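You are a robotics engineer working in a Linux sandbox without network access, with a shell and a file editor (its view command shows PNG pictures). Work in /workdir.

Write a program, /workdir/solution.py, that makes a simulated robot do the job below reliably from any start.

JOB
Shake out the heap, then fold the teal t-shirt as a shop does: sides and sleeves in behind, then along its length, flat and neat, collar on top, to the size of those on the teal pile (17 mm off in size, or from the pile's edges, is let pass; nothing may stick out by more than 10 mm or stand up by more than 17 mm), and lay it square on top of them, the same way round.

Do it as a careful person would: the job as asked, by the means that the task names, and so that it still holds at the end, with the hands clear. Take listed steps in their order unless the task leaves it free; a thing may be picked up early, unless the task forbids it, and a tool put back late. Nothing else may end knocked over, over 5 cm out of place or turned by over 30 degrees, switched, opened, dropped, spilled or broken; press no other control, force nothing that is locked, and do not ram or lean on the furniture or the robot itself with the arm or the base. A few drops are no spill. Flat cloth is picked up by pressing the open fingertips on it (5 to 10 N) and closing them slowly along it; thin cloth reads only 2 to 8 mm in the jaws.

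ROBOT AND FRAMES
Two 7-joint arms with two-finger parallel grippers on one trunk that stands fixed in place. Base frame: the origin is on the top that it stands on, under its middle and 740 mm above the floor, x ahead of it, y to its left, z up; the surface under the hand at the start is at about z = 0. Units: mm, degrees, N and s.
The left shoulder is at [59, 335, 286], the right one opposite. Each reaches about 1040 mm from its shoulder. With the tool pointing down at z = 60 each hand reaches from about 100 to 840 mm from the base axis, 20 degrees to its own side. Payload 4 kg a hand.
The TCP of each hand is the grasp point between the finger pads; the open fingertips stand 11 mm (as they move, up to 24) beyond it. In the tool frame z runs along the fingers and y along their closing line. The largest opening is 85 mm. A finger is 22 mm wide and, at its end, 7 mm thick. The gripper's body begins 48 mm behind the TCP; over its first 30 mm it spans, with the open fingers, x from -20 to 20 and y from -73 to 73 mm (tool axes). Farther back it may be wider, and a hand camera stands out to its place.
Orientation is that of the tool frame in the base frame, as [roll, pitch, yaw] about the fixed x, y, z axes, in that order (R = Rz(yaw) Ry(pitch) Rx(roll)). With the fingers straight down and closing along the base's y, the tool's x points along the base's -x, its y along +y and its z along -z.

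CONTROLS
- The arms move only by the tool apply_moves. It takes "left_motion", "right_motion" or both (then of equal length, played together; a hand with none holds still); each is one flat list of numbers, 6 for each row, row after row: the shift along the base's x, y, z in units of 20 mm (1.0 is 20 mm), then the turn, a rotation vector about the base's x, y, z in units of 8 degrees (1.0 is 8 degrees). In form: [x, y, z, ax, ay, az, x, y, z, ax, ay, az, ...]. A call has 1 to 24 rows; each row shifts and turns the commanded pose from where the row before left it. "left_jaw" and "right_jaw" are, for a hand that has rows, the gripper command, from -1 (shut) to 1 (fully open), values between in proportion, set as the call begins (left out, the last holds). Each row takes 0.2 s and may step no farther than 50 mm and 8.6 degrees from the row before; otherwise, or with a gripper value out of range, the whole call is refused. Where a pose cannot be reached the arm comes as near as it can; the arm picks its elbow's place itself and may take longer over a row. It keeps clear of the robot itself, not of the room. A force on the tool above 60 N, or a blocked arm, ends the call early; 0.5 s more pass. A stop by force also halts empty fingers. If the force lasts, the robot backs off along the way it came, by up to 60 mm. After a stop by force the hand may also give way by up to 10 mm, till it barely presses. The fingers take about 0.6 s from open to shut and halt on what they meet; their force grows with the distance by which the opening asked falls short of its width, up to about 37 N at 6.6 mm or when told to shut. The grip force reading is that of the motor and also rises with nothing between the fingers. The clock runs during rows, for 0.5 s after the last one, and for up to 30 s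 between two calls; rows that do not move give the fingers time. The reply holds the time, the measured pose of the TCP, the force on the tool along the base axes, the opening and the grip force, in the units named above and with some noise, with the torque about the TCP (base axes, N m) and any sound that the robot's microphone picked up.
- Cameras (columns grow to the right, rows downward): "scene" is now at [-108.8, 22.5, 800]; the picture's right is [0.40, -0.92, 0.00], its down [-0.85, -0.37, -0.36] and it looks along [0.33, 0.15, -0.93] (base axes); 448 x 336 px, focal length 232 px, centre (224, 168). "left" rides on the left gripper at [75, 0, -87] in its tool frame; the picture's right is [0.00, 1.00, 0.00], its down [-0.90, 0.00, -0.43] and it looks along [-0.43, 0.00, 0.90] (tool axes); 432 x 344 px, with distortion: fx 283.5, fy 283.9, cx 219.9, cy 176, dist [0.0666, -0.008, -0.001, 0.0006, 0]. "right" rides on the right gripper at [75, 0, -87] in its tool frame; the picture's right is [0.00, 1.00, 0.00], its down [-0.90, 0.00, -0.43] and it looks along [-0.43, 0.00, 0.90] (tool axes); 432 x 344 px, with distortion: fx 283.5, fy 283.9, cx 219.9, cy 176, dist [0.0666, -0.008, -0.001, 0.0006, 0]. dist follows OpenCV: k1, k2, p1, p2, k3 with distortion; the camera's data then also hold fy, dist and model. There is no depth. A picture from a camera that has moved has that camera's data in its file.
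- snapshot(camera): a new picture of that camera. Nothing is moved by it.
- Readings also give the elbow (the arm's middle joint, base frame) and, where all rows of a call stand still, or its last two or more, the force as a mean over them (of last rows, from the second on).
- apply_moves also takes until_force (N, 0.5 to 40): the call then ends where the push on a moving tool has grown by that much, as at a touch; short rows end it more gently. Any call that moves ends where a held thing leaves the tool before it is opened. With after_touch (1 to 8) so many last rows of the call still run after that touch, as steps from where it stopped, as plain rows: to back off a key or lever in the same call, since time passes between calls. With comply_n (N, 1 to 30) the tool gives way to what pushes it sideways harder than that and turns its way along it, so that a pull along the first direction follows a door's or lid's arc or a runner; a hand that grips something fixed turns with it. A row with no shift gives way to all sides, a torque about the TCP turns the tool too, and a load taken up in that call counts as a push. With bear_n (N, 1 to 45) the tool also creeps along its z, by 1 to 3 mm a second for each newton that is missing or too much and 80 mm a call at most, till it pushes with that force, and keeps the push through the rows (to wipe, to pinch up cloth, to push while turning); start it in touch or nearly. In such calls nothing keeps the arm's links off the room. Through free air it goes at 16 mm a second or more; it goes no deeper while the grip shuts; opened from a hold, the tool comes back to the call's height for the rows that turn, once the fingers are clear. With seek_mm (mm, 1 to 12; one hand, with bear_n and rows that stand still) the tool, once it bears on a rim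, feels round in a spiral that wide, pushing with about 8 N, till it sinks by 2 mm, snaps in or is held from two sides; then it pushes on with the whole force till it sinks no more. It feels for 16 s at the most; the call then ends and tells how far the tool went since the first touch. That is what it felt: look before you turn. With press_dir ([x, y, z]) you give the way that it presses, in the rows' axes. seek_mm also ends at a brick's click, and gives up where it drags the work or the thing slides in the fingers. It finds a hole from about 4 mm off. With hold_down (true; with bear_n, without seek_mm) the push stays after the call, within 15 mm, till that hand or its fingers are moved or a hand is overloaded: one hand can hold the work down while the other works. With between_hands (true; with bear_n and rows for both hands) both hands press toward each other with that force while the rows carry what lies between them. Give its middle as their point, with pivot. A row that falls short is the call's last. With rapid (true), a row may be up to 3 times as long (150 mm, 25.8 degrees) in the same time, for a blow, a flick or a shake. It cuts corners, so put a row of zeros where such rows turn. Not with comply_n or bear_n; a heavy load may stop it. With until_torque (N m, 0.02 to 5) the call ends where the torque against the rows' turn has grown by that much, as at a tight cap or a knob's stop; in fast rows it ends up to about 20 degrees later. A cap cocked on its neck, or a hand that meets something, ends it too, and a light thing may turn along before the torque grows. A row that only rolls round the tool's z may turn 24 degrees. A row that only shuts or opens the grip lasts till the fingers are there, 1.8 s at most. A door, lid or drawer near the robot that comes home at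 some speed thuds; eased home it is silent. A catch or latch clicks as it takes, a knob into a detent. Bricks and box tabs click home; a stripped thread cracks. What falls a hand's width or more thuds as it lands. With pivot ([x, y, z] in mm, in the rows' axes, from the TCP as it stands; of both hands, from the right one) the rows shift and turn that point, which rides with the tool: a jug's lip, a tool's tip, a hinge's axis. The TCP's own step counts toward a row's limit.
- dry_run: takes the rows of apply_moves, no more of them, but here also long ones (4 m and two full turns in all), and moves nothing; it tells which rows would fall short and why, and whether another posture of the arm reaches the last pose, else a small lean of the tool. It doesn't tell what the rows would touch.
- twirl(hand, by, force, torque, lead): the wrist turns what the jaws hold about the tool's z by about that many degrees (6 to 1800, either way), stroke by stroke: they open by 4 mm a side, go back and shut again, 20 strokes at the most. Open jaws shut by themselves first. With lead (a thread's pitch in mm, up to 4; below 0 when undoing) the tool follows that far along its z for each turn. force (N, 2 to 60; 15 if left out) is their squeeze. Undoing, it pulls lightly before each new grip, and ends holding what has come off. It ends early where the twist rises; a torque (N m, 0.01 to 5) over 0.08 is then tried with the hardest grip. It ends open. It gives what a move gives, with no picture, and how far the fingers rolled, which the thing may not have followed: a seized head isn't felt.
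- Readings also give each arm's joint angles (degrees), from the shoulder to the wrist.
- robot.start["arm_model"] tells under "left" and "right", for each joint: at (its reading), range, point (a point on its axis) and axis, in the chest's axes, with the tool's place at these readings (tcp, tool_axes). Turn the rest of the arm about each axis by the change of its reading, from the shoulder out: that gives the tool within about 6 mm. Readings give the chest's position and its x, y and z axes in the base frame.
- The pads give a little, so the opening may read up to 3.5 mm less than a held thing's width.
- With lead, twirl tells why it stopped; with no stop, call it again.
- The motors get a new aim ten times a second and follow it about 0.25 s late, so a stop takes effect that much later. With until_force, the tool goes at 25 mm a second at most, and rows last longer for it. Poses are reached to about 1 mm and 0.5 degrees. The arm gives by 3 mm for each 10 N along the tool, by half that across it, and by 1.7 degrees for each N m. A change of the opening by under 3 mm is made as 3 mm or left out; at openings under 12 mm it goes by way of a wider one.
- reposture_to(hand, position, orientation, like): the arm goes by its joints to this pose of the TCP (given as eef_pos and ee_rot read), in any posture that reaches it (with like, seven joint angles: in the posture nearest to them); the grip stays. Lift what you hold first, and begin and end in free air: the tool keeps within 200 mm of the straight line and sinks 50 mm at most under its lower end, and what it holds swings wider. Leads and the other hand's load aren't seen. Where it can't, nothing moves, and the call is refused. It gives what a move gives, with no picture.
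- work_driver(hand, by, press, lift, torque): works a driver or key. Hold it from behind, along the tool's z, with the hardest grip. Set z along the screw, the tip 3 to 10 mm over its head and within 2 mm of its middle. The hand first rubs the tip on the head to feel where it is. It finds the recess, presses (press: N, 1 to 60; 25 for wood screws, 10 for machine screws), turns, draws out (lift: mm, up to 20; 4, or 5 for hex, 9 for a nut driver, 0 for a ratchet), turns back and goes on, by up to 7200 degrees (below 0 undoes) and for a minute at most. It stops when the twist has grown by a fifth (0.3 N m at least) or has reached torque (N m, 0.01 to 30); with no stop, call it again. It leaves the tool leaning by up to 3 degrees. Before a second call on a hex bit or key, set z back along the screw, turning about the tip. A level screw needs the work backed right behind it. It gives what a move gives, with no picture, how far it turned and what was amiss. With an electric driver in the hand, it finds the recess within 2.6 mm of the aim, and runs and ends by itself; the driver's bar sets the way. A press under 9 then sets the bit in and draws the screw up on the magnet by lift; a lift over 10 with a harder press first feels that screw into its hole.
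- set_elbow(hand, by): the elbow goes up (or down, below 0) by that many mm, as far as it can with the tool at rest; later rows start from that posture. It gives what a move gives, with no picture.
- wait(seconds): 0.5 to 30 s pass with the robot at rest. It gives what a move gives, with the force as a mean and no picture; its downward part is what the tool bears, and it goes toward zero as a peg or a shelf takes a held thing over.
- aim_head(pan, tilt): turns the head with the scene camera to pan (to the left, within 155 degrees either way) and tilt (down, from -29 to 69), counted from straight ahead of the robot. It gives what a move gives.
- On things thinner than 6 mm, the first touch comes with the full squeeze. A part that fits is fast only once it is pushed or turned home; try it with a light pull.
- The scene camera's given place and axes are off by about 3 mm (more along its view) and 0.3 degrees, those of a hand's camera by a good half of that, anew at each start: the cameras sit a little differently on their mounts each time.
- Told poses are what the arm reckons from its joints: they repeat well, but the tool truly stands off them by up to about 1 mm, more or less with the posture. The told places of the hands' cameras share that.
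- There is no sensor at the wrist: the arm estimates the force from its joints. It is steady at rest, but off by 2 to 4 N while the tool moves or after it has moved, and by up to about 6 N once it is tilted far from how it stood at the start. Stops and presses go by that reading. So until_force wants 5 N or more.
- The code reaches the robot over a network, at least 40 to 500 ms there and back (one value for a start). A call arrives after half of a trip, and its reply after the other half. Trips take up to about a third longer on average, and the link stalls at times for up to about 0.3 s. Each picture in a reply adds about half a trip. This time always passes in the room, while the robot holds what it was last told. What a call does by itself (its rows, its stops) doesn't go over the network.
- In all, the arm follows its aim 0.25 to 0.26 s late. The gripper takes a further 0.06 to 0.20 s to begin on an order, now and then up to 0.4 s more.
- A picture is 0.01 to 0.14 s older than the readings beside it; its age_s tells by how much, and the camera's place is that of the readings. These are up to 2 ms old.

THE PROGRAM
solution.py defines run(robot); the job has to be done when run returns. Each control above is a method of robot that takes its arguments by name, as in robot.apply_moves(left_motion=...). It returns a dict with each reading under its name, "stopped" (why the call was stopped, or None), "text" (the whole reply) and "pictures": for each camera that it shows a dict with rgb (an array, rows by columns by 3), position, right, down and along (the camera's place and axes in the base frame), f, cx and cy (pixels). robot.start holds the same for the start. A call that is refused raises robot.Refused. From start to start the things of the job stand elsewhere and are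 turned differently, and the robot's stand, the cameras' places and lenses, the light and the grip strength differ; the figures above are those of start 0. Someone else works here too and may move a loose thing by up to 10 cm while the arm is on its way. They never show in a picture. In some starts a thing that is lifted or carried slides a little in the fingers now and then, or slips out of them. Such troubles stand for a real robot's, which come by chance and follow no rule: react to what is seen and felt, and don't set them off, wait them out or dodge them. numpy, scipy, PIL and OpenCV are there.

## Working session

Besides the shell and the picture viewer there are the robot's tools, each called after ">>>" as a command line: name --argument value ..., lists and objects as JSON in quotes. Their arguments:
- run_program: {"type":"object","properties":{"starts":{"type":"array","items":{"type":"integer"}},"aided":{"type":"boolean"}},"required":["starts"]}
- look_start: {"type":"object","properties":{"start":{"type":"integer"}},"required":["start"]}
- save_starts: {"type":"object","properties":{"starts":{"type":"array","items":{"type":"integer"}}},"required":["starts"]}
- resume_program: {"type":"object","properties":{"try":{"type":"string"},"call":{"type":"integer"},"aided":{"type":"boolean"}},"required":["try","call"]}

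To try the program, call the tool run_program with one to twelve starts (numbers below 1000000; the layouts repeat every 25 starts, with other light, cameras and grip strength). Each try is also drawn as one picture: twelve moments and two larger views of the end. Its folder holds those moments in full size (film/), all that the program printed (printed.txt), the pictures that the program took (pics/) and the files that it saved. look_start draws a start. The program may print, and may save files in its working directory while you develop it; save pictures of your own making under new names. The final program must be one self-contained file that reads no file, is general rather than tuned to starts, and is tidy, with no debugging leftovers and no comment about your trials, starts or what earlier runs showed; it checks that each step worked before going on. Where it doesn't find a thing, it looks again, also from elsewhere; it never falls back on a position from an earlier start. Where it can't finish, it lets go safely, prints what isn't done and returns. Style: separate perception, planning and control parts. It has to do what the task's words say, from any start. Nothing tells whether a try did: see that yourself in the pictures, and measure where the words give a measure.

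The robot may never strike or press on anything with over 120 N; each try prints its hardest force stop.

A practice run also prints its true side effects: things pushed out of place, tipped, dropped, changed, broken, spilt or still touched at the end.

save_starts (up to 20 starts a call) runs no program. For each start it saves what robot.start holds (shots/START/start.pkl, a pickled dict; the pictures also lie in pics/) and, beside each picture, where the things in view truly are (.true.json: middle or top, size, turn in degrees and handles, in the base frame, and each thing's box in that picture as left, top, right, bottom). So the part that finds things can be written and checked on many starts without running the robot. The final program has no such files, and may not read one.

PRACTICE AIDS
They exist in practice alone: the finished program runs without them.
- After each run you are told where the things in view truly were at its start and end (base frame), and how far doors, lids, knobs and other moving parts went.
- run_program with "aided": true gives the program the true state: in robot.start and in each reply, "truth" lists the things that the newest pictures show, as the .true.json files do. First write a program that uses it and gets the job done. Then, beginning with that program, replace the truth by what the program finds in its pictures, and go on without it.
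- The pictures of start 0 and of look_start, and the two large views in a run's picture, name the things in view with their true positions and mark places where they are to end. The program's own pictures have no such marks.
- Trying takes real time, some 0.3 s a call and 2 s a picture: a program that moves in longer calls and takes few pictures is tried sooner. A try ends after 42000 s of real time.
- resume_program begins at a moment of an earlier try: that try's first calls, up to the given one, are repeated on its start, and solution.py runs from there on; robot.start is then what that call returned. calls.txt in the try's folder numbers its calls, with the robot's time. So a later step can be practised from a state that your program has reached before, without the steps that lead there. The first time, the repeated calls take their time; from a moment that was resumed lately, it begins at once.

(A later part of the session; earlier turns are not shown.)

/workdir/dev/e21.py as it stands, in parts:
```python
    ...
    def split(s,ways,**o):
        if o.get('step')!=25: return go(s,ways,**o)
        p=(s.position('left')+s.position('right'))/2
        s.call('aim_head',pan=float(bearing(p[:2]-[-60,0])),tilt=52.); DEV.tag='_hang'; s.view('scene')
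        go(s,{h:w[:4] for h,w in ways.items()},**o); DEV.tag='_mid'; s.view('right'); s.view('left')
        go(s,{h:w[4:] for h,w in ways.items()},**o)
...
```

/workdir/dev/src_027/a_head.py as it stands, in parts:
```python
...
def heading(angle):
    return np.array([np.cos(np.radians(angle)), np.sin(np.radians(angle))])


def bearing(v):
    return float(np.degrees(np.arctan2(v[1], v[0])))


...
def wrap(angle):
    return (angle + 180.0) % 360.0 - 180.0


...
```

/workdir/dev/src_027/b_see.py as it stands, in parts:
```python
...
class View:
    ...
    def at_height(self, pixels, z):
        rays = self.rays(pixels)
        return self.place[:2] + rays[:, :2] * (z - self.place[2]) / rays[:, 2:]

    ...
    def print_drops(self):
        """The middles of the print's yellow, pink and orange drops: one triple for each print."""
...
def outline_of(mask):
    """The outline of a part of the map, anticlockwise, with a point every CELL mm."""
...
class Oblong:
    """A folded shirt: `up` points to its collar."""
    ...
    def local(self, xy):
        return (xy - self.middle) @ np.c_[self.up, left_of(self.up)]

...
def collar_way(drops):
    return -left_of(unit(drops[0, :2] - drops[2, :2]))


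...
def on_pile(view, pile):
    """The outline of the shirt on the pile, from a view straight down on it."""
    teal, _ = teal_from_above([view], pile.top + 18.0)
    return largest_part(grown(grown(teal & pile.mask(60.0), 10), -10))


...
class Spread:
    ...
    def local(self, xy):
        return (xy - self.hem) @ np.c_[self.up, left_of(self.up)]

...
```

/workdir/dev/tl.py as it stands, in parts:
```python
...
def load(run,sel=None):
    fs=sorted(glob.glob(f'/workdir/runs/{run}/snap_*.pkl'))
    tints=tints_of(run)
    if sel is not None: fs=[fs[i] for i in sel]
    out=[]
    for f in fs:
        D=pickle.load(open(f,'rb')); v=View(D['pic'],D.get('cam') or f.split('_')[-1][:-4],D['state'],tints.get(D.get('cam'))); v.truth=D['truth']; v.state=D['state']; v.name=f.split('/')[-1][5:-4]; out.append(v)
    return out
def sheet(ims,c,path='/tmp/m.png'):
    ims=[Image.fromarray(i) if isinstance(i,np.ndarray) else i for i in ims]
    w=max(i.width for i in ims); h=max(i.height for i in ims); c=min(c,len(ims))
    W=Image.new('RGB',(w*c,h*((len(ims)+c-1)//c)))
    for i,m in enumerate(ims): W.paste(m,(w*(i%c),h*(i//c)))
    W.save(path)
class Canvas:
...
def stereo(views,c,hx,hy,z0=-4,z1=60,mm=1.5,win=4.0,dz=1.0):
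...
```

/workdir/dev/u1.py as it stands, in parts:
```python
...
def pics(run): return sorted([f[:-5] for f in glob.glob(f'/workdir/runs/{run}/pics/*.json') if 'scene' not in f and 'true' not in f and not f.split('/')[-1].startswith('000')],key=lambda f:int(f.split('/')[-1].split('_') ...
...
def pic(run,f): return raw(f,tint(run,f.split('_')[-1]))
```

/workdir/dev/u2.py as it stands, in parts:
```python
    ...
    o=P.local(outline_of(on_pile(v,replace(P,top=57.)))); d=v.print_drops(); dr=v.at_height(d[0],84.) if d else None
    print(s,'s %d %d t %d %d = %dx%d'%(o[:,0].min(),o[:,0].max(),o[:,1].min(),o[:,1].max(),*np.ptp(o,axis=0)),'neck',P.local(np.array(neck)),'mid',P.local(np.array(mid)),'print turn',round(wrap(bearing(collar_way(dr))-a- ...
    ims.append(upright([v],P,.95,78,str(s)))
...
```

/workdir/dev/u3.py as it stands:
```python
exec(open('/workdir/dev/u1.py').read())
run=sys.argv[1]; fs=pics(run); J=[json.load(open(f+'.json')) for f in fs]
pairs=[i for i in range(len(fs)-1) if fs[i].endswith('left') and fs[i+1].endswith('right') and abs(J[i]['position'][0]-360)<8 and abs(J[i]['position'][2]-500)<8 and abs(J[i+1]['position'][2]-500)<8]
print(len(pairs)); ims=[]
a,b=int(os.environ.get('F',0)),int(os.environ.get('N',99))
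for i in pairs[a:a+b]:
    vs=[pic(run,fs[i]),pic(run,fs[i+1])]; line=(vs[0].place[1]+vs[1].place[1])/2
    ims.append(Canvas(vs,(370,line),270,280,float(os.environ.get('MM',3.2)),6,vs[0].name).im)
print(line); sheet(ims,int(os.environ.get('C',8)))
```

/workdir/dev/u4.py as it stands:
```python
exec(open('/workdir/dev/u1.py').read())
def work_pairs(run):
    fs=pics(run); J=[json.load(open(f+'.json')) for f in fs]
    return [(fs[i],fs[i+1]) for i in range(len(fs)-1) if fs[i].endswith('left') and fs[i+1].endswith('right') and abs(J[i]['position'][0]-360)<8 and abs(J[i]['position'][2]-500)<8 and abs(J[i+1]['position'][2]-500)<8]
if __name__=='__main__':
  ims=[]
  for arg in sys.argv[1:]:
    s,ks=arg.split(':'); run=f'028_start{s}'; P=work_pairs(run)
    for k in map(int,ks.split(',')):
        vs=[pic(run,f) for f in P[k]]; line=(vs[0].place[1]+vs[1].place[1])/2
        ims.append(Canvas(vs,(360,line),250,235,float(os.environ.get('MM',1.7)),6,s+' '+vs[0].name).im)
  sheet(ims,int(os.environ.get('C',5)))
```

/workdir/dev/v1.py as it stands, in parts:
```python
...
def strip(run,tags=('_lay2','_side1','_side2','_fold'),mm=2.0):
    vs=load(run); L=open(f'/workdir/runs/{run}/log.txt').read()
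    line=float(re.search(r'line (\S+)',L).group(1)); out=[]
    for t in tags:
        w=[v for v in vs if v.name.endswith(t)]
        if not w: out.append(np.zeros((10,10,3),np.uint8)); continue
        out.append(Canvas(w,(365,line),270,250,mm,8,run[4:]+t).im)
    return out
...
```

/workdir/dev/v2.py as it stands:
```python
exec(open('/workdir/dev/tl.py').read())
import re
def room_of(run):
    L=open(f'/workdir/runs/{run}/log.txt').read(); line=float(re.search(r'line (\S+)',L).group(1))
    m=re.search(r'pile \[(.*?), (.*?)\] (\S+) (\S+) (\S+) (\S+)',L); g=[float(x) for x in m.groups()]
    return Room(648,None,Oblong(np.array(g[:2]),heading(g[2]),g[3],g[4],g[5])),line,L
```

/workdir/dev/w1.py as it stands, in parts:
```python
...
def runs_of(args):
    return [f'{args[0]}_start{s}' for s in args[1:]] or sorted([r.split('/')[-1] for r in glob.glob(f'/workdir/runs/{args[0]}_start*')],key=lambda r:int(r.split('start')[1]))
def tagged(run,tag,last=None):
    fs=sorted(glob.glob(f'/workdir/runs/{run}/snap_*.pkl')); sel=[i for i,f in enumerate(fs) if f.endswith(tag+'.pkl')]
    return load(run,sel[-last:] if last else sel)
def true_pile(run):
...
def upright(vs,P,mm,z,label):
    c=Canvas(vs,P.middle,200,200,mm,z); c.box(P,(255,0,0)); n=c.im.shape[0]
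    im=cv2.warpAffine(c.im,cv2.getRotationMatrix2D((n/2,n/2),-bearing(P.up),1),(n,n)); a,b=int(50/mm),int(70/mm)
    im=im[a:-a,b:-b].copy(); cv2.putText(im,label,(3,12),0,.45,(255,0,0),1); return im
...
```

View /tmp/m.png

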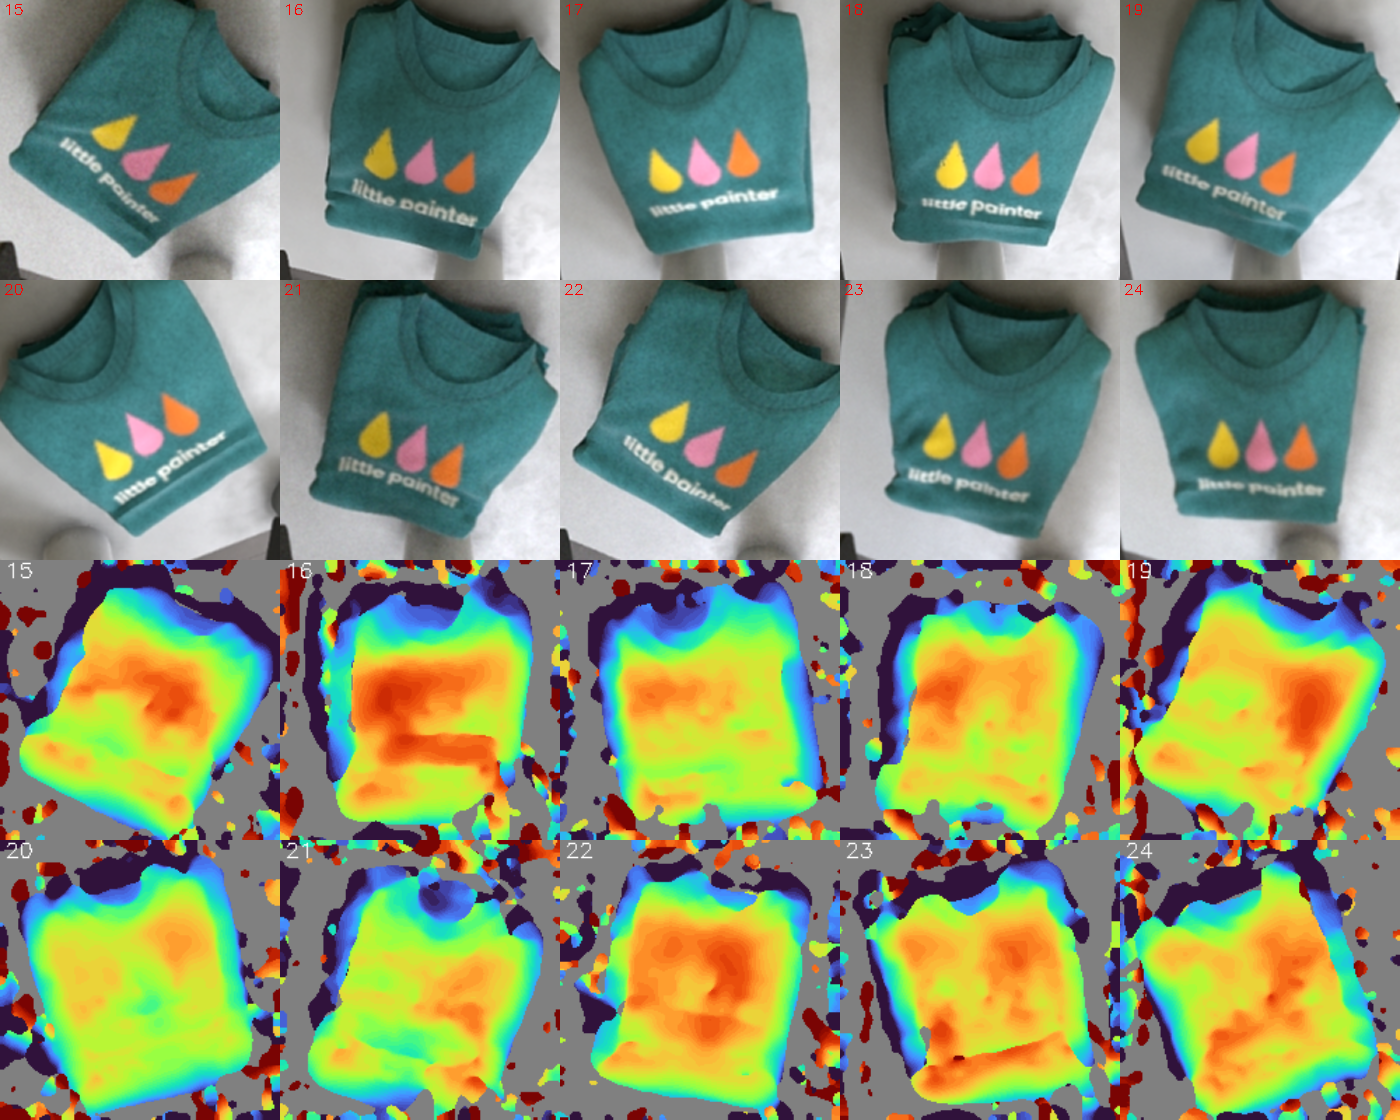

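```bash
cd /workdir; cp /tmp/m.png /tmp/m_u5.png; cat > /tmp/c.py <<'EOF'
exec(open('/workdir/dev/w1.py').read().split("if __name__")[0])
for run in runs_of(['027']):
    p=tagged(run,'_pat')[:4]; e=tagged(run,'_end')[-1]; P=true_pile(run)
    h,q=stereo(p,P.middle,150,150,50,115,1.5,4.0,1.0)
    X,Y=np.meshgrid(np.arange(P.middle[0]+150,P.middle[0]-150,-1.5),np.arange(P.middle[1]+150,P.middle[1]-150,-1.5),indexing='ij'); L=P.local(np.dstack([X,Y]))
    m=(abs(L[...,0]+5)<95)&(abs(L[...,1])<72)&(q>.15)
    g=lambda v:[t['top_z'] for t in v.truth or [] if t['name']=='teal t-shirt']
    print(run,np.percentile(h[m],[50,95,99.5]),'true top then',g(p[-1]),'at end',g(e))
EOF
python3 /tmp/c.py
```

```text
027_start150 [92. 97. 98.] true top then [101.0] at end [92.0]
027_start151 [ 91. 100. 102.] true top then [103.0] at end [94.0]
027_start152 [87. 93. 94.] true top then [98.0] at end [94.0]
027_start153 [88. 93. 94.] true top then [96.0] at end [92.0]
027_start154 [87. 92. 94.] true top then [95.0] at end [92.0]
027_start156 [ 91. 101. 104.] true top then [103.0] at end [96.0]
027_start157 [85. 90. 91.] true top then [97.0] at end [92.0]
027_start159 [87. 94. 96.] true top then [98.0] at end [93.0]
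027_start160 [88. 94. 96.] true top then [96.0] at end [93.0]
027_start161 [88. 94. 96.] true top then [99.0] at end [92.0]
027_start163 [89. 95. 97.] true top then [97.0] at end [92.0]
027_start164 [86. 94. 97.] true top then [100.0] at end [93.0]
```

```bash
cd /workdir; cat > /tmp/f.py <<'EOF'
exec(open('/workdir/dev/u4.py').read().split("if __name__=='__main__':\n  ims")[0])
ims=[]
for s in (15,16,17,18,19,20,21,22,24):
    run=f'028_start{s}'; P=work_pairs(run); print(s,len(P),open(f'/workdir/runs/{run}/printed.txt').read().strip())
    for k in (-6,-4,-1):
        vs=[pic(run,f) for f in P[k]]; line=(vs[0].place[1]+vs[1].place[1])/2
        ims.append(Canvas(vs,(360,line),250,235,2.1,6,f'{s} {line:.0f}').im)
sheet(ims,6)
ims=[]
for s in range(15,25):
    f=sorted(glob.glob(f'/workdir/runs/028_start{s}/film/*.png'))[-1]; im=Image.open(f).convert('RGB').resize((336,252)); ImageDraw.Draw(im).text((3,3),str(s),fill=(255,0,0)); ims.append(im)
sheet(ims,4,'/tmp/m2.png')
EOF
python3 /tmp/f.py
```

```text
15 7 Done: the shirt lies folded on the pile.
16 7 Done: the shirt lies folded on the pile.
17 7 Done: the shirt lies folded on the pile.
18 8 Done: the shirt lies folded on the pile.
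19 7 Done: the shirt lies folded on the pile.
20 7 Done: the shirt lies folded on the pile.
21 9 Done: the shirt lies folded on the pile.
22 7 Done: the shirt lies folded on the pile.
24 7 Done: the shirt lies folded on the pile.
```

View /tmp/m.png

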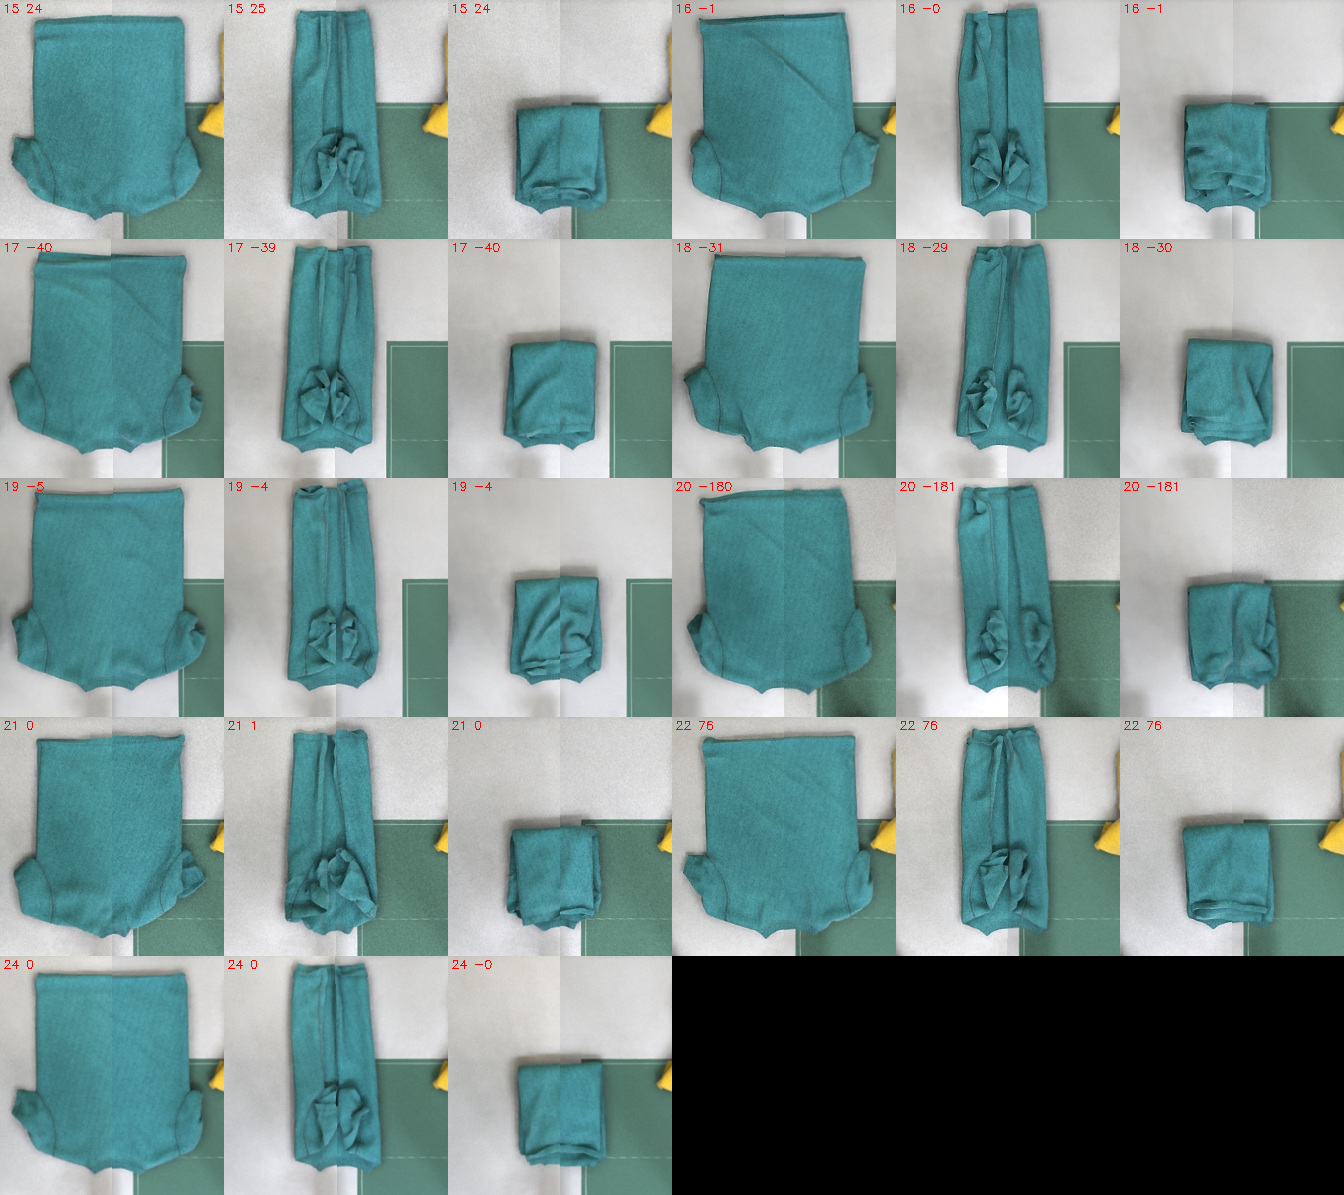

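View /tmp/m2.png

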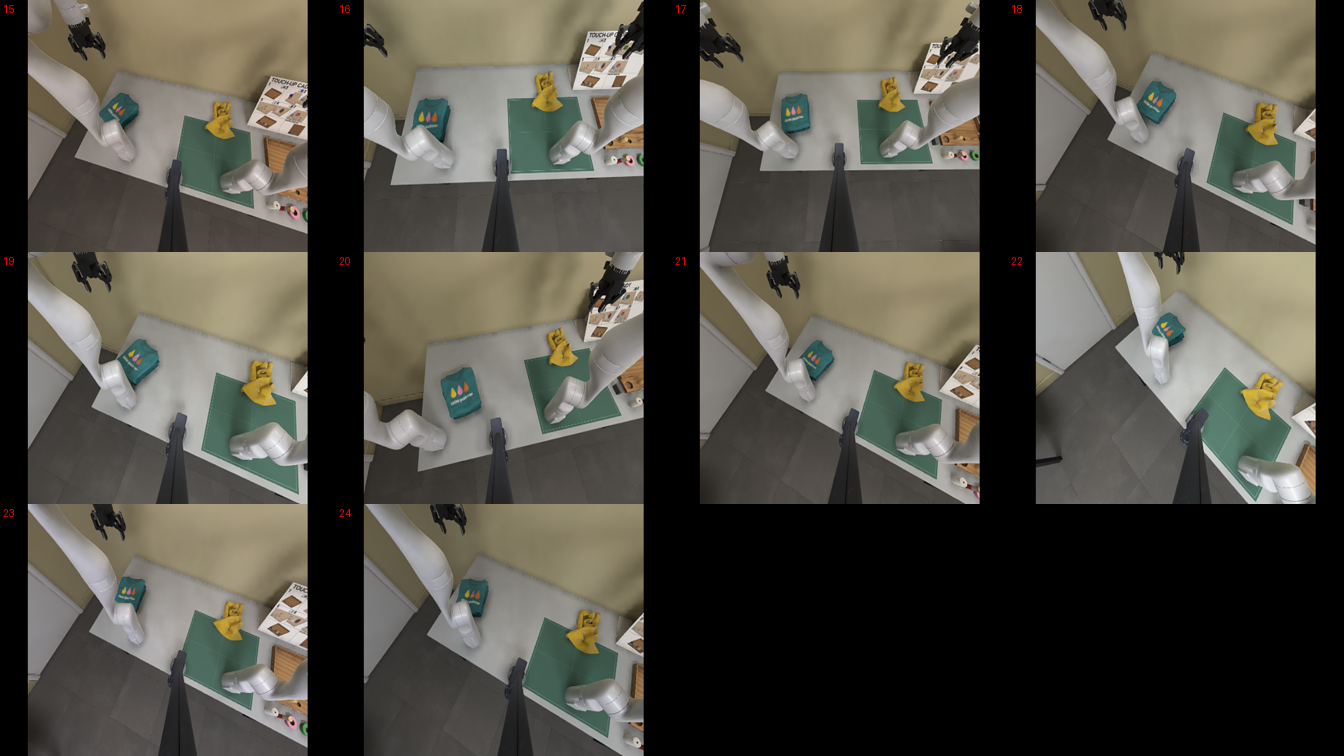

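>>> run_program --starts '[48,73,98,40,41,42,43,44,45,46,47,49]' --aided false

```text
start 48: the program ran to its end; ended at 1065 s after 478 calls; force stops 0; side effects: none; picture: runs/029_start48/film.png
truly, at the start (base frame, mm): teal t-shirt middle [125.0, 173.0, 32.0], its own corners (two of the hem, then the upper outer ends) [[51.0, 146.0, 1.0], [118.0, 174.0, 1.0], [200.0, 92.0, 1.0], [51.0, 231.0, 1.0]], the middle of its top edge [212.0, 174.0, 5.0], 20% lying open; folded teal t-shirt middle [289.0, 505.0, 52.0], turned -82.0 degrees; folded teal t-shirt middle [301.0, 510.0, 31.0], turned -81.0 degrees; folded teal t-shirt middle [294.0, 514.0, 10.0], turned -83.0 degrees
truly, at the end (base frame, mm): teal t-shirt middle [276.0, 502.0, 73.0], its own corners (two of the hem, then the upper outer ends) [[359.0, 548.0, 70.0], [371.0, 482.0, 69.0], [300.0, 448.0, 72.0], [314.0, 532.0, 75.0]], the middle of its top edge [395.0, 523.0, 65.0], 28% lying open; folded teal t-shirt middle [289.0, 505.0, 52.0], turned -82.0 degrees; folded teal t-shirt middle [301.0, 510.0, 31.0], turned -81.0 degrees; folded teal t-shirt middle [294.0, 514.0, 10.0], turned -83.0 degrees; leaflet middle [537.0, -670.0, 133.0], turned -90.0 degrees; sanding block middle [107.0, -525.0, 18.0], turned -90.0 degrees; yellow duster middle [431.0, -297.0, 19.0], its own corners [[502.0, -262.0, 1.0], [579.0, -325.0, 17.0], [375.0, -413.0, 2.0], [331.0, -266.0, 7.0]], 26% lying open; wooden caddy middle [228.0, -725.0, 35.0], turned -90.0 degrees
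Done: the shirt lies folded on the pile.

start 73: the program ran to its end; ended at 451 s after 214 calls; force stops 0; side effects: none; picture: runs/029_start73/film.png
truly, at the start (base frame, mm): teal t-shirt middle [125.0, 173.0, 32.0], its own corners (two of the hem, then the upper outer ends) [[51.0, 146.0, 1.0], [118.0, 174.0, 1.0], [200.0, 92.0, 1.0], [51.0, 231.0, 1.0]], the middle of its top edge [212.0, 174.0, 5.0], 20% lying open; folded teal t-shirt middle [289.0, 505.0, 52.0], turned -82.0 degrees; folded teal t-shirt middle [301.0, 510.0, 31.0], turned -81.0 degrees; folded teal t-shirt middle [294.0, 514.0, 10.0], turned -83.0 degrees
truly, at the end (base frame, mm): teal t-shirt middle [276.0, 506.0, 74.0], its own corners (two of the hem, then the upper outer ends) [[364.0, 562.0, 70.0], [374.0, 485.0, 69.0], [311.0, 473.0, 71.0], [283.0, 536.0, 72.0]], the middle of its top edge [394.0, 513.0, 64.0], 28% lying open; folded teal t-shirt middle [289.0, 505.0, 52.0], turned -82.0 degrees; folded teal t-shirt middle [301.0, 510.0, 31.0], turned -81.0 degrees; folded teal t-shirt middle [294.0, 514.0, 10.0], turned -83.0 degrees; leaflet middle [537.0, -670.0, 133.0], turned -90.0 degrees; sanding block middle [107.0, -525.0, 18.0], turned -90.0 degrees; wooden caddy middle [228.0, -725.0, 35.0], turned -90.0 degrees
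Done: the shirt lies folded on the pile.

start 98: the program ran to its end; ended at 489 s after 225 calls; force stops 0; side effects: none; picture: runs/029_start98/film.png
truly, at the start (base frame, mm): teal t-shirt middle [125.0, 173.0, 32.0], its own corners (two of the hem, then the upper outer ends) [[51.0, 146.0, 1.0], [118.0, 174.0, 1.0], [200.0, 92.0, 1.0], [51.0, 231.0, 1.0]], the middle of its top edge [212.0, 174.0, 5.0], 20% lying open; folded teal t-shirt middle [289.0, 505.0, 52.0], turned -82.0 degrees; folded teal t-shirt middle [301.0, 510.0, 31.0], turned -81.0 degrees; folded teal t-shirt middle [294.0, 514.0, 10.0], turned -83.0 degrees; yellow duster middle [440.0, -270.0, 20.0], its own corners [[502.0, -262.0, 1.0], [578.0, -325.0, 17.0], [341.0, -375.0, 2.0], [389.0, -179.0, 1.0]], 27% lying open
truly, at the end (base frame, mm): teal t-shirt middle [277.0, 506.0, 74.0], its own corners (two of the hem, then the upper outer ends) [[359.0, 574.0, 71.0], [359.0, 484.0, 68.0], [293.0, 487.0, 75.0], [329.0, 474.0, 82.0]], the middle of its top edge [395.0, 533.0, 64.0], 29% lying open; folded teal t-shirt middle [289.0, 505.0, 52.0], turned -82.0 degrees; folded teal t-shirt middle [301.0, 510.0, 31.0], turned -81.0 degrees; folded teal t-shirt middle [295.0, 514.0, 10.0], turned -83.0 degrees; leaflet middle [537.0, -670.0, 133.0], turned -90.0 degrees; sanding block middle [107.0, -525.0, 18.0], turned -90.0 degrees; wooden caddy middle [228.0, -725.0, 35.0], turned -90.0 degrees
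Done: the shirt lies folded on the pile.

start 40: the program ran to its end; ended at 1553 s after 623 calls; force stops 0; side effects: none; picture: runs/029_start40/film.png
truly, at the start (base frame, mm): teal t-shirt middle [257.0, 190.0, 32.0], its own corners (two of the hem, then the upper outer ends) [[180.0, 210.0, 1.0], [251.0, 195.0, 1.0], [273.0, 81.0, 1.0], [228.0, 280.0, 1.0]], the middle of its top edge [330.0, 142.0, 5.0], 20% lying open; folded teal t-shirt middle [275.0, 471.0, 52.0], turned -116.0 degrees; folded teal t-shirt middle [281.0, 468.0, 31.0], turned -115.0 degrees; folded teal t-shirt middle [278.0, 476.0, 10.0], turned -117.0 degrees; yellow duster middle [440.0, -270.0, 20.0], its own corners [[502.0, -262.0, 1.0], [578.0, -325.0, 17.0], [341.0, -375.0, 2.0], [389.0, -179.0, 1.0]], 27% lying open
truly, at the end (base frame, mm): teal t-shirt middle [268.0, 476.0, 74.0], its own corners (two of the hem, then the upper outer ends) [[372.0, 462.0, 73.0], [321.0, 408.0, 65.0], [315.0, 451.0, 70.0], [272.0, 508.0, 72.0]], the middle of its top edge [380.0, 433.0, 64.0], 28% lying open; folded teal t-shirt middle [275.0, 471.0, 52.0], turned -116.0 degrees; folded teal t-shirt middle [282.0, 468.0, 31.0], turned -115.0 degrees; folded teal t-shirt middle [278.0, 476.0, 10.0], turned -117.0 degrees; leaflet middle [537.0, -670.0, 133.0], turned -90.0 degrees; sanding block middle [107.0, -525.0, 18.0], turned -90.0 degrees; wooden caddy middle [228.0, -725.0, 35.0], turned -90.0 degrees
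Beginning again: it hangs over by 21 mm.
Done: the shirt lies folded on the pile.

start 41: the program ran to its end; ended at 557 s after 225 calls; force stops 0; side effects: none; picture: runs/029_start41/film.png
truly, at the start (base frame, mm): teal t-shirt middle [217.0, 64.0, 32.0], its own corners (two of the hem, then the upper outer ends) [[144.0, 33.0, 1.0], [209.0, 65.0, 1.0], [296.0, -13.0, 1.0], [139.0, 118.0, 1.0]], the middle of its top edge [304.0, 70.0, 5.0], 20% lying open; folded teal t-shirt middle [254.0, 430.0, 52.0], turned -92.0 degrees; folded teal t-shirt middle [264.0, 427.0, 31.0], turned -91.0 degrees; folded teal t-shirt middle [258.0, 431.0, 10.0], turned -93.0 degrees; yellow duster middle [440.0, -320.0, 20.0], its own corners [[502.0, -312.0, 1.0], [578.0, -375.0, 17.0], [341.0, -425.0, 2.0], [389.0, -229.0, 1.0]], 27% lying open
truly, at the end (base frame, mm): teal t-shirt middle [240.0, 433.0, 73.0], its own corners (two of the hem, then the upper outer ends) [[329.0, 474.0, 69.0], [331.0, 401.0, 69.0], [251.0, 391.0, 75.0], [298.0, 479.0, 71.0]], the middle of its top edge [358.0, 415.0, 64.0], 28% lying open; folded teal t-shirt middle [254.0, 430.0, 52.0], turned -92.0 degrees; folded teal t-shirt middle [264.0, 427.0, 31.0], turned -91.0 degrees; folded teal t-shirt middle [258.0, 431.0, 10.0], turned -93.0 degrees; leaflet middle [537.0, -720.0, 133.0], turned -90.0 degrees; yellow duster middle [440.0, -320.0, 20.0], its own corners [[502.0, -312.0, 1.0], [578.0, -375.0, 17.0], [341.0, -425.0, 2.0], [390.0, -230.0, 1.0]], 27% lying open; sanding block middle [107.0, -575.0, 18.0], turned -90.0 degrees
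Done: the shirt lies folded on the pile.

start 42: the program ran to its end; ended at 565 s after 242 calls; force stops 0; side effects: none; picture: runs/029_start42/film.png
truly, at the start (base frame, mm): teal t-shirt middle [163.0, 105.0, 32.0], its own corners (two of the hem, then the upper outer ends) [[89.0, 74.0, 1.0], [155.0, 106.0, 1.0], [242.0, 28.0, 1.0], [85.0, 159.0, 1.0]], the middle of its top edge [250.0, 111.0, 5.0], 20% lying open; folded teal t-shirt middle [280.0, 313.0, 52.0], turned -77.0 degrees; folded teal t-shirt middle [291.0, 318.0, 31.0], turned -76.0 degrees; folded teal t-shirt middle [285.0, 323.0, 10.0], turned -79.0 degrees; yellow duster middle [440.0, -420.0, 20.0], its own corners [[502.0, -412.0, 1.0], [578.0, -475.0, 17.0], [341.0, -525.0, 2.0], [389.0, -329.0, 1.0]], 27% lying open
truly, at the end (base frame, mm): teal t-shirt middle [266.0, 312.0, 74.0], its own corners (two of the hem, then the upper outer ends) [[314.0, 393.0, 68.0], [329.0, 280.0, 77.0], [308.0, 282.0, 79.0], [275.0, 361.0, 75.0]], the middle of its top edge [390.0, 344.0, 64.0], 30% lying open; yellow duster middle [440.0, -420.0, 20.0], its own corners [[502.0, -412.0, 1.0], [578.0, -475.0, 17.0], [341.0, -525.0, 2.0], [389.0, -329.0, 1.0]], 27% lying open; folded teal t-shirt middle [292.0, 319.0, 31.0], turned -76.0 degrees; folded teal t-shirt middle [285.0, 325.0, 10.0], turned -78.0 degrees
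Done: the shirt lies folded on the pile.

start 43: the program ran to its end; ended at 547 s after 233 calls; force stops 0; side effects: none; picture: runs/029_start43/film.png
truly, at the start (base frame, mm): teal t-shirt middle [158.0, 72.0, 32.0], its own corners (two of the hem, then the upper outer ends) [[83.0, 46.0, 1.0], [151.0, 73.0, 1.0], [233.0, -10.0, 1.0], [84.0, 131.0, 1.0]], the middle of its top edge [245.0, 73.0, 5.0], 20% lying open; folded teal t-shirt middle [270.0, 308.0, 52.0], turned -100.0 degrees; folded teal t-shirt middle [279.0, 297.0, 31.0], turned -99.0 degrees; folded teal t-shirt middle [274.0, 304.0, 10.0], turned -102.0 degrees
truly, at the end (base frame, mm): teal t-shirt middle [261.0, 308.0, 74.0], its own corners (two of the hem, then the upper outer ends) [[361.0, 336.0, 71.0], [330.0, 230.0, 69.0], [275.0, 235.0, 78.0], [276.0, 361.0, 76.0]], the middle of its top edge [382.0, 305.0, 64.0], 30% lying open; yellow duster middle [440.0, -420.0, 20.0], its own corners [[502.0, -412.0, 1.0], [578.0, -475.0, 17.0], [341.0, -525.0, 2.0], [389.0, -329.0, 1.0]], 27% lying open; folded teal t-shirt middle [279.0, 297.0, 31.0], turned -99.0 degrees; folded teal t-shirt middle [274.0, 304.0, 10.0], turned -102.0 degrees
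Done: the shirt lies folded on the pile.

start 44: the program ran to its end; ended at 642 s after 237 calls; force stops 0; side effects: none; picture: runs/029_start44/film.png
truly, at the start (base frame, mm): teal t-shirt middle [221.0, 7.0, 32.0], its own corners (two of the hem, then the upper outer ends) [[144.0, 26.0, 1.0], [215.0, 12.0, 1.0], [238.0, -102.0, 1.0], [191.0, 97.0, 1.0]], the middle of its top edge [294.0, -40.0, 5.0], 21% lying open; folded teal t-shirt middle [266.0, 349.0, 52.0], turned -114.0 degrees; folded teal t-shirt middle [273.0, 346.0, 31.0], turned -113.0 degrees; folded teal t-shirt middle [270.0, 355.0, 10.0], turned -116.0 degrees; yellow duster middle [440.0, -420.0, 20.0], its own corners [[502.0, -412.0, 1.0], [578.0, -475.0, 17.0], [341.0, -525.0, 2.0], [389.0, -329.0, 1.0]], 27% lying open
truly, at the end (base frame, mm): teal t-shirt middle [257.0, 350.0, 74.0], its own corners (two of the hem, then the upper outer ends) [[368.0, 354.0, 69.0], [329.0, 293.0, 73.0], [263.0, 296.0, 78.0], [297.0, 366.0, 71.0]], the middle of its top edge [366.0, 310.0, 64.0], 28% lying open; folded teal t-shirt middle [266.0, 349.0, 52.0], turned -114.0 degrees; yellow duster middle [440.0, -420.0, 20.0], its own corners [[502.0, -412.0, 1.0], [578.0, -475.0, 17.0], [341.0, -525.0, 2.0], [389.0, -329.0, 1.0]], 27% lying open; folded teal t-shirt middle [273.0, 346.0, 31.0], turned -113.0 degrees; folded teal t-shirt middle [269.0, 355.0, 10.0], turned -116.0 degrees
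Done: the shirt lies folded on the pile.

start 45: the program ran to its end; ended at 504 s after 242 calls; force stops 0; side effects: none; picture: runs/029_start45/film.png
truly, at the start (base frame, mm): teal t-shirt middle [189.0, -23.0, 32.0], its own corners (two of the hem, then the upper outer ends) [[118.0, -60.0, 1.0], [181.0, -23.0, 1.0], [274.0, -93.0, 1.0], [107.0, 25.0, 1.0]], the middle of its top edge [275.0, -10.0, 5.0], 21% lying open; yellow duster middle [440.0, -520.0, 20.0], its own corners [[502.0, -512.0, 1.0], [578.0, -575.0, 17.0], [341.0, -625.0, 2.0], [389.0, -429.0, 1.0]], 27% lying open; folded teal t-shirt middle [254.0, 177.0, 52.0], turned -77.0 degrees; folded teal t-shirt middle [265.0, 181.0, 31.0], turned -75.0 degrees; folded teal t-shirt middle [258.0, 187.0, 10.0], turned -78.0 degrees
truly, at the end (base frame, mm): teal t-shirt middle [243.0, 177.0, 73.0], its own corners (two of the hem, then the upper outer ends) [[301.0, 259.0, 70.0], [343.0, 141.0, 70.0], [267.0, 185.0, 74.0], [244.0, 227.0, 75.0]], the middle of its top edge [363.0, 200.0, 64.0], 31% lying open; yellow duster middle [440.0, -520.0, 20.0], its own corners [[502.0, -512.0, 1.0], [578.0, -575.0, 17.0], [341.0, -625.0, 2.0], [390.0, -430.0, 1.0]], 27% lying open
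Done: the shirt lies folded on the pile.

start 46: the program ran to its end; ended at 553 s after 245 calls; force stops 0; side effects: none; picture: runs/029_start46/film.png
truly, at the start (base frame, mm): teal t-shirt middle [189.0, 176.0, 32.0], its own corners (two of the hem, then the upper outer ends) [[115.0, 147.0, 1.0], [181.0, 177.0, 1.0], [267.0, 98.0, 1.0], [113.0, 232.0, 1.0]], the middle of its top edge [276.0, 180.0, 5.0], 21% lying open; folded teal t-shirt middle [267.0, 372.0, 52.0], turned -105.0 degrees; folded teal t-shirt middle [276.0, 363.0, 31.0], turned -104.0 degrees; folded teal t-shirt middle [271.0, 371.0, 10.0], turned -106.0 degrees
truly, at the end (base frame, mm): teal t-shirt middle [256.0, 375.0, 74.0], its own corners (two of the hem, then the upper outer ends) [[331.0, 400.0, 76.0], [335.0, 319.0, 67.0], [261.0, 322.0, 78.0], [273.0, 407.0, 77.0]], the middle of its top edge [374.0, 340.0, 64.0], 28% lying open; folded teal t-shirt middle [267.0, 372.0, 52.0], turned -105.0 degrees; folded teal t-shirt middle [276.0, 363.0, 31.0], turned -104.0 degrees; folded teal t-shirt middle [271.0, 371.0, 10.0], turned -106.0 degrees; leaflet middle [537.0, -720.0, 133.0], turned -90.0 degrees; yellow duster middle [439.0, -320.0, 20.0], its own corners [[502.0, -312.0, 1.0], [578.0, -375.0, 17.0], [341.0, -425.0, 2.0], [389.0, -230.0, 1.0]], 27% lying open; sanding block middle [107.0, -575.0, 18.0], turned -90.0 degrees
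Done: the shirt lies folded on the pile.

start 47: the program ran to its end; ended at 1770 s after 789 calls; force stops 0; side effects: none; picture: runs/029_start47/film.png
truly, at the start (base frame, mm): teal t-shirt middle [242.0, 244.0, 32.0], its own corners (two of the hem, then the upper outer ends) [[164.0, 229.0, 1.0], [235.0, 246.0, 1.0], [303.0, 152.0, 1.0], [178.0, 313.0, 1.0]], the middle of its top edge [328.0, 231.0, 5.0], 21% lying open; folded teal t-shirt middle [270.0, 503.0, 52.0], turned -103.0 degrees; folded teal t-shirt middle [279.0, 493.0, 31.0], turned -102.0 degrees; folded teal t-shirt middle [274.0, 502.0, 10.0], turned -105.0 degrees; yellow duster middle [440.0, -220.0, 20.0], its own corners [[502.0, -212.0, 1.0], [578.0, -275.0, 17.0], [341.0, -325.0, 2.0], [389.0, -129.0, 1.0]], 27% lying open
truly, at the end (base frame, mm): teal t-shirt middle [260.0, 508.0, 74.0], its own corners (two of the hem, then the upper outer ends) [[345.0, 536.0, 77.0], [312.0, 460.0, 68.0], [317.0, 478.0, 66.0], [307.0, 475.0, 80.0]], the middle of its top edge [382.0, 481.0, 64.0], 29% lying open; folded teal t-shirt middle [270.0, 503.0, 52.0], turned -103.0 degrees; folded teal t-shirt middle [279.0, 493.0, 31.0], turned -102.0 degrees; leaflet middle [537.0, -620.0, 133.0], turned -90.0 degrees; folded teal t-shirt middle [274.0, 501.0, 10.0], turned -105.0 degrees; wooden caddy middle [228.0, -675.0, 35.0], turned -90.0 degrees; sanding block middle [107.0, -475.0, 18.0], turned -90.0 degrees
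Beginning again: a lower layer shows by 13 mm.
Beginning again: the shirt does not come to lie flat.
Done: the shirt lies folded on the pile.

start 49: the program ran to its end; ended at 519 s after 210 calls; force stops 0; side effects: none; picture: runs/029_start49/film.png
truly, at the start (base frame, mm): teal t-shirt middle [179.0, 185.0, 32.0], its own corners (two of the hem, then the upper outer ends) [[104.0, 213.0, 1.0], [174.0, 191.0, 1.0], [184.0, 75.0, 1.0], [159.0, 278.0, 1.0]], the middle of its top edge [246.0, 131.0, 5.0], 20% lying open; folded teal t-shirt middle [279.0, 458.0, 52.0], turned -73.0 degrees; folded teal t-shirt middle [290.0, 460.0, 31.0], turned -72.0 degrees; folded teal t-shirt middle [283.0, 465.0, 10.0], turned -75.0 degrees
truly, at the end (base frame, mm): teal t-shirt middle [267.0, 451.0, 74.0], its own corners (two of the hem, then the upper outer ends) [[342.0, 519.0, 74.0], [365.0, 450.0, 69.0], [317.0, 397.0, 71.0], [263.0, 471.0, 71.0]], the middle of its top edge [380.0, 482.0, 64.0], 28% lying open; folded teal t-shirt middle [279.0, 458.0, 52.0], turned -73.0 degrees; folded teal t-shirt middle [290.0, 460.0, 31.0], turned -72.0 degrees; folded teal t-shirt middle [283.0, 465.0, 10.0], turned -75.0 degrees; leaflet middle [537.0, -720.0, 133.0], turned -90.0 degrees; yellow duster middle [440.0, -320.0, 20.0], its own corners [[502.0, -312.0, 1.0], [578.0, -375.0, 17.0], [341.0, -425.0, 2.0], [390.0, -230.0, 1.0]], 27% lying open; sanding block middle [107.0, -575.0, 18.0], turned -90.0 degrees
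Done: the shirt lies folded on the pile.
```

```bash
cd /workdir; cat > dev/u6.py <<'EOF'
exec(open('/workdir/dev/u1.py').read())
T={40:((275,471,-116),(380,433),(268,476)),41:((254,430,-92),(358,415),(240,433)),42:((280,313,-77),(390,344),(266,312)),43:((270,308,-100),(382,305),(261,308)),
44:((266,349,-114),(366,310),(257,350)),45:((254,177,-77),(363,200),(243,177)),46:((267,372,-105),(374,340),(256,375)),47:((270,503,-103),(382,481),(260,508)),
48:((289,505,-82),(395,523),(276,502)),49:((279,458,-73),(380,482),(267,451)),73:((289,505,-82),(394,513),(276,506)),98:((289,505,-82),(395,533),(277,506))}
ims=[]
for s,((x,y,a),neck,mid) in T.items():
    run=f'029_start{s}'; fs=pics(run); v=pic(run,fs[-1]); P=Oblong(np.array([x,y],float),heading(a+90),189,229,62)
    o=P.local(outline_of(on_pile(v,replace(P,top=57.)))); d=v.print_drops(); dr=v.at_height(d[0],84.) if d else None
    J=[json.load(open(f+'.json')) for f in fs]
    k=max(i for i in range(len(fs)) if fs[i].endswith('left') and abs(J[i]['position'][0]-x-200)<35 and abs(J[i]['position'][2]-400)<15)
    h,q=stereo([pic(run,f) for f in fs[k-1:k+3]],P.middle,150,150,50,115,1.5,4.0,1.0)
    X,Y=np.meshgrid(np.arange(x+150,x-150,-1.5),np.arange(y+150,y-150,-1.5),indexing='ij'); L=P.local(np.dstack([X,Y]))
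    m=(abs(L[...,0]+5)<95)&(abs(L[...,1])<72)&(q>.15)
    print(s,'s %d %d t %d %d = %dx%d'%(o[:,0].min(),o[:,0].max(),o[:,1].min(),o[:,1].max(),*np.ptp(o,axis=0)),'neck',P.local(np.array(neck)),'mid',P.local(np.array(mid)),'turn',round(wrap(bearing(collar_way(dr))-a-90),1) if d else None,'h before pat',np.percentile(h[m],[50,99.5]))
    ims.append(upright([v],P,1.1,78,str(s)))
sheet(ims,6)
EOF
python3 dev/u6.py; cp /tmp/m.png /tmp/m2.png; python3 dev/u3.py 029_start48
```

```text
40 s -113 120 t -92 92 = 233x184 neck [111.   11.9] mid [-8.5  1.4] turn 8.4 h before pat [90. 96.]
41 s -121 110 t -94 99 = 231x193 neck [104.5 -11.4] mid [-14.1   2.5] turn -0.8 h before pat [87. 93.]
42 s -124 117 t -89 103 = 242x192 neck [114.2   5.5] mid [-13.9   2.2] turn 1.6 h before pat [87. 96.]
43 s -114 119 t -99 98 = 233x197 neck [110.8  16.5] mid [-8.9 -1.6] turn 3.2 h before pat [88. 95.]
44 s -116 111 t -92 102 = 228x194 neck [107.2   5. ] mid [-8.6 -2.7] turn 1.7 h before pat [ 90. 101.]
45 s -121 112 t -103 103 = 233x207 neck [111.4  -2.1] mid [-10.7   2.5] turn -1.7 h before pat [84. 98.]
46 s -119 116 t -93 91 = 236x184 neck [111.6  -3.2] mid [-11.4   0.1] turn 0.4 h before pat [90. 96.]
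47 s -121 121 t -87 99 = 243x187 neck [114.1   3.8] mid [-10.9   2.6] turn 5.3 h before pat [91. 99.]
48 s -120 112 t -97 87 = 232x185 neck [107.5   3.1] mid [-13.3  -1.2] turn -1.6 h before pat [88. 95.]
49 s -119 105 t -95 90 = 225x185 neck [103.6  -6.6] mid [-13.5  -3.2] turn 1.0 h before pat [87. 94.]
73 s -118 111 t -92 99 = 230x192 neck [105.1  -6.7] mid [-12.7   2.8] turn -2.9 h before pat [87. 94.]
98 s -119 115 t -88 105 = 234x194 neck [108.9  13. ] mid [-11.7   2.7] turn 3.5 h before pat [87. 96.]
19
19.75
```

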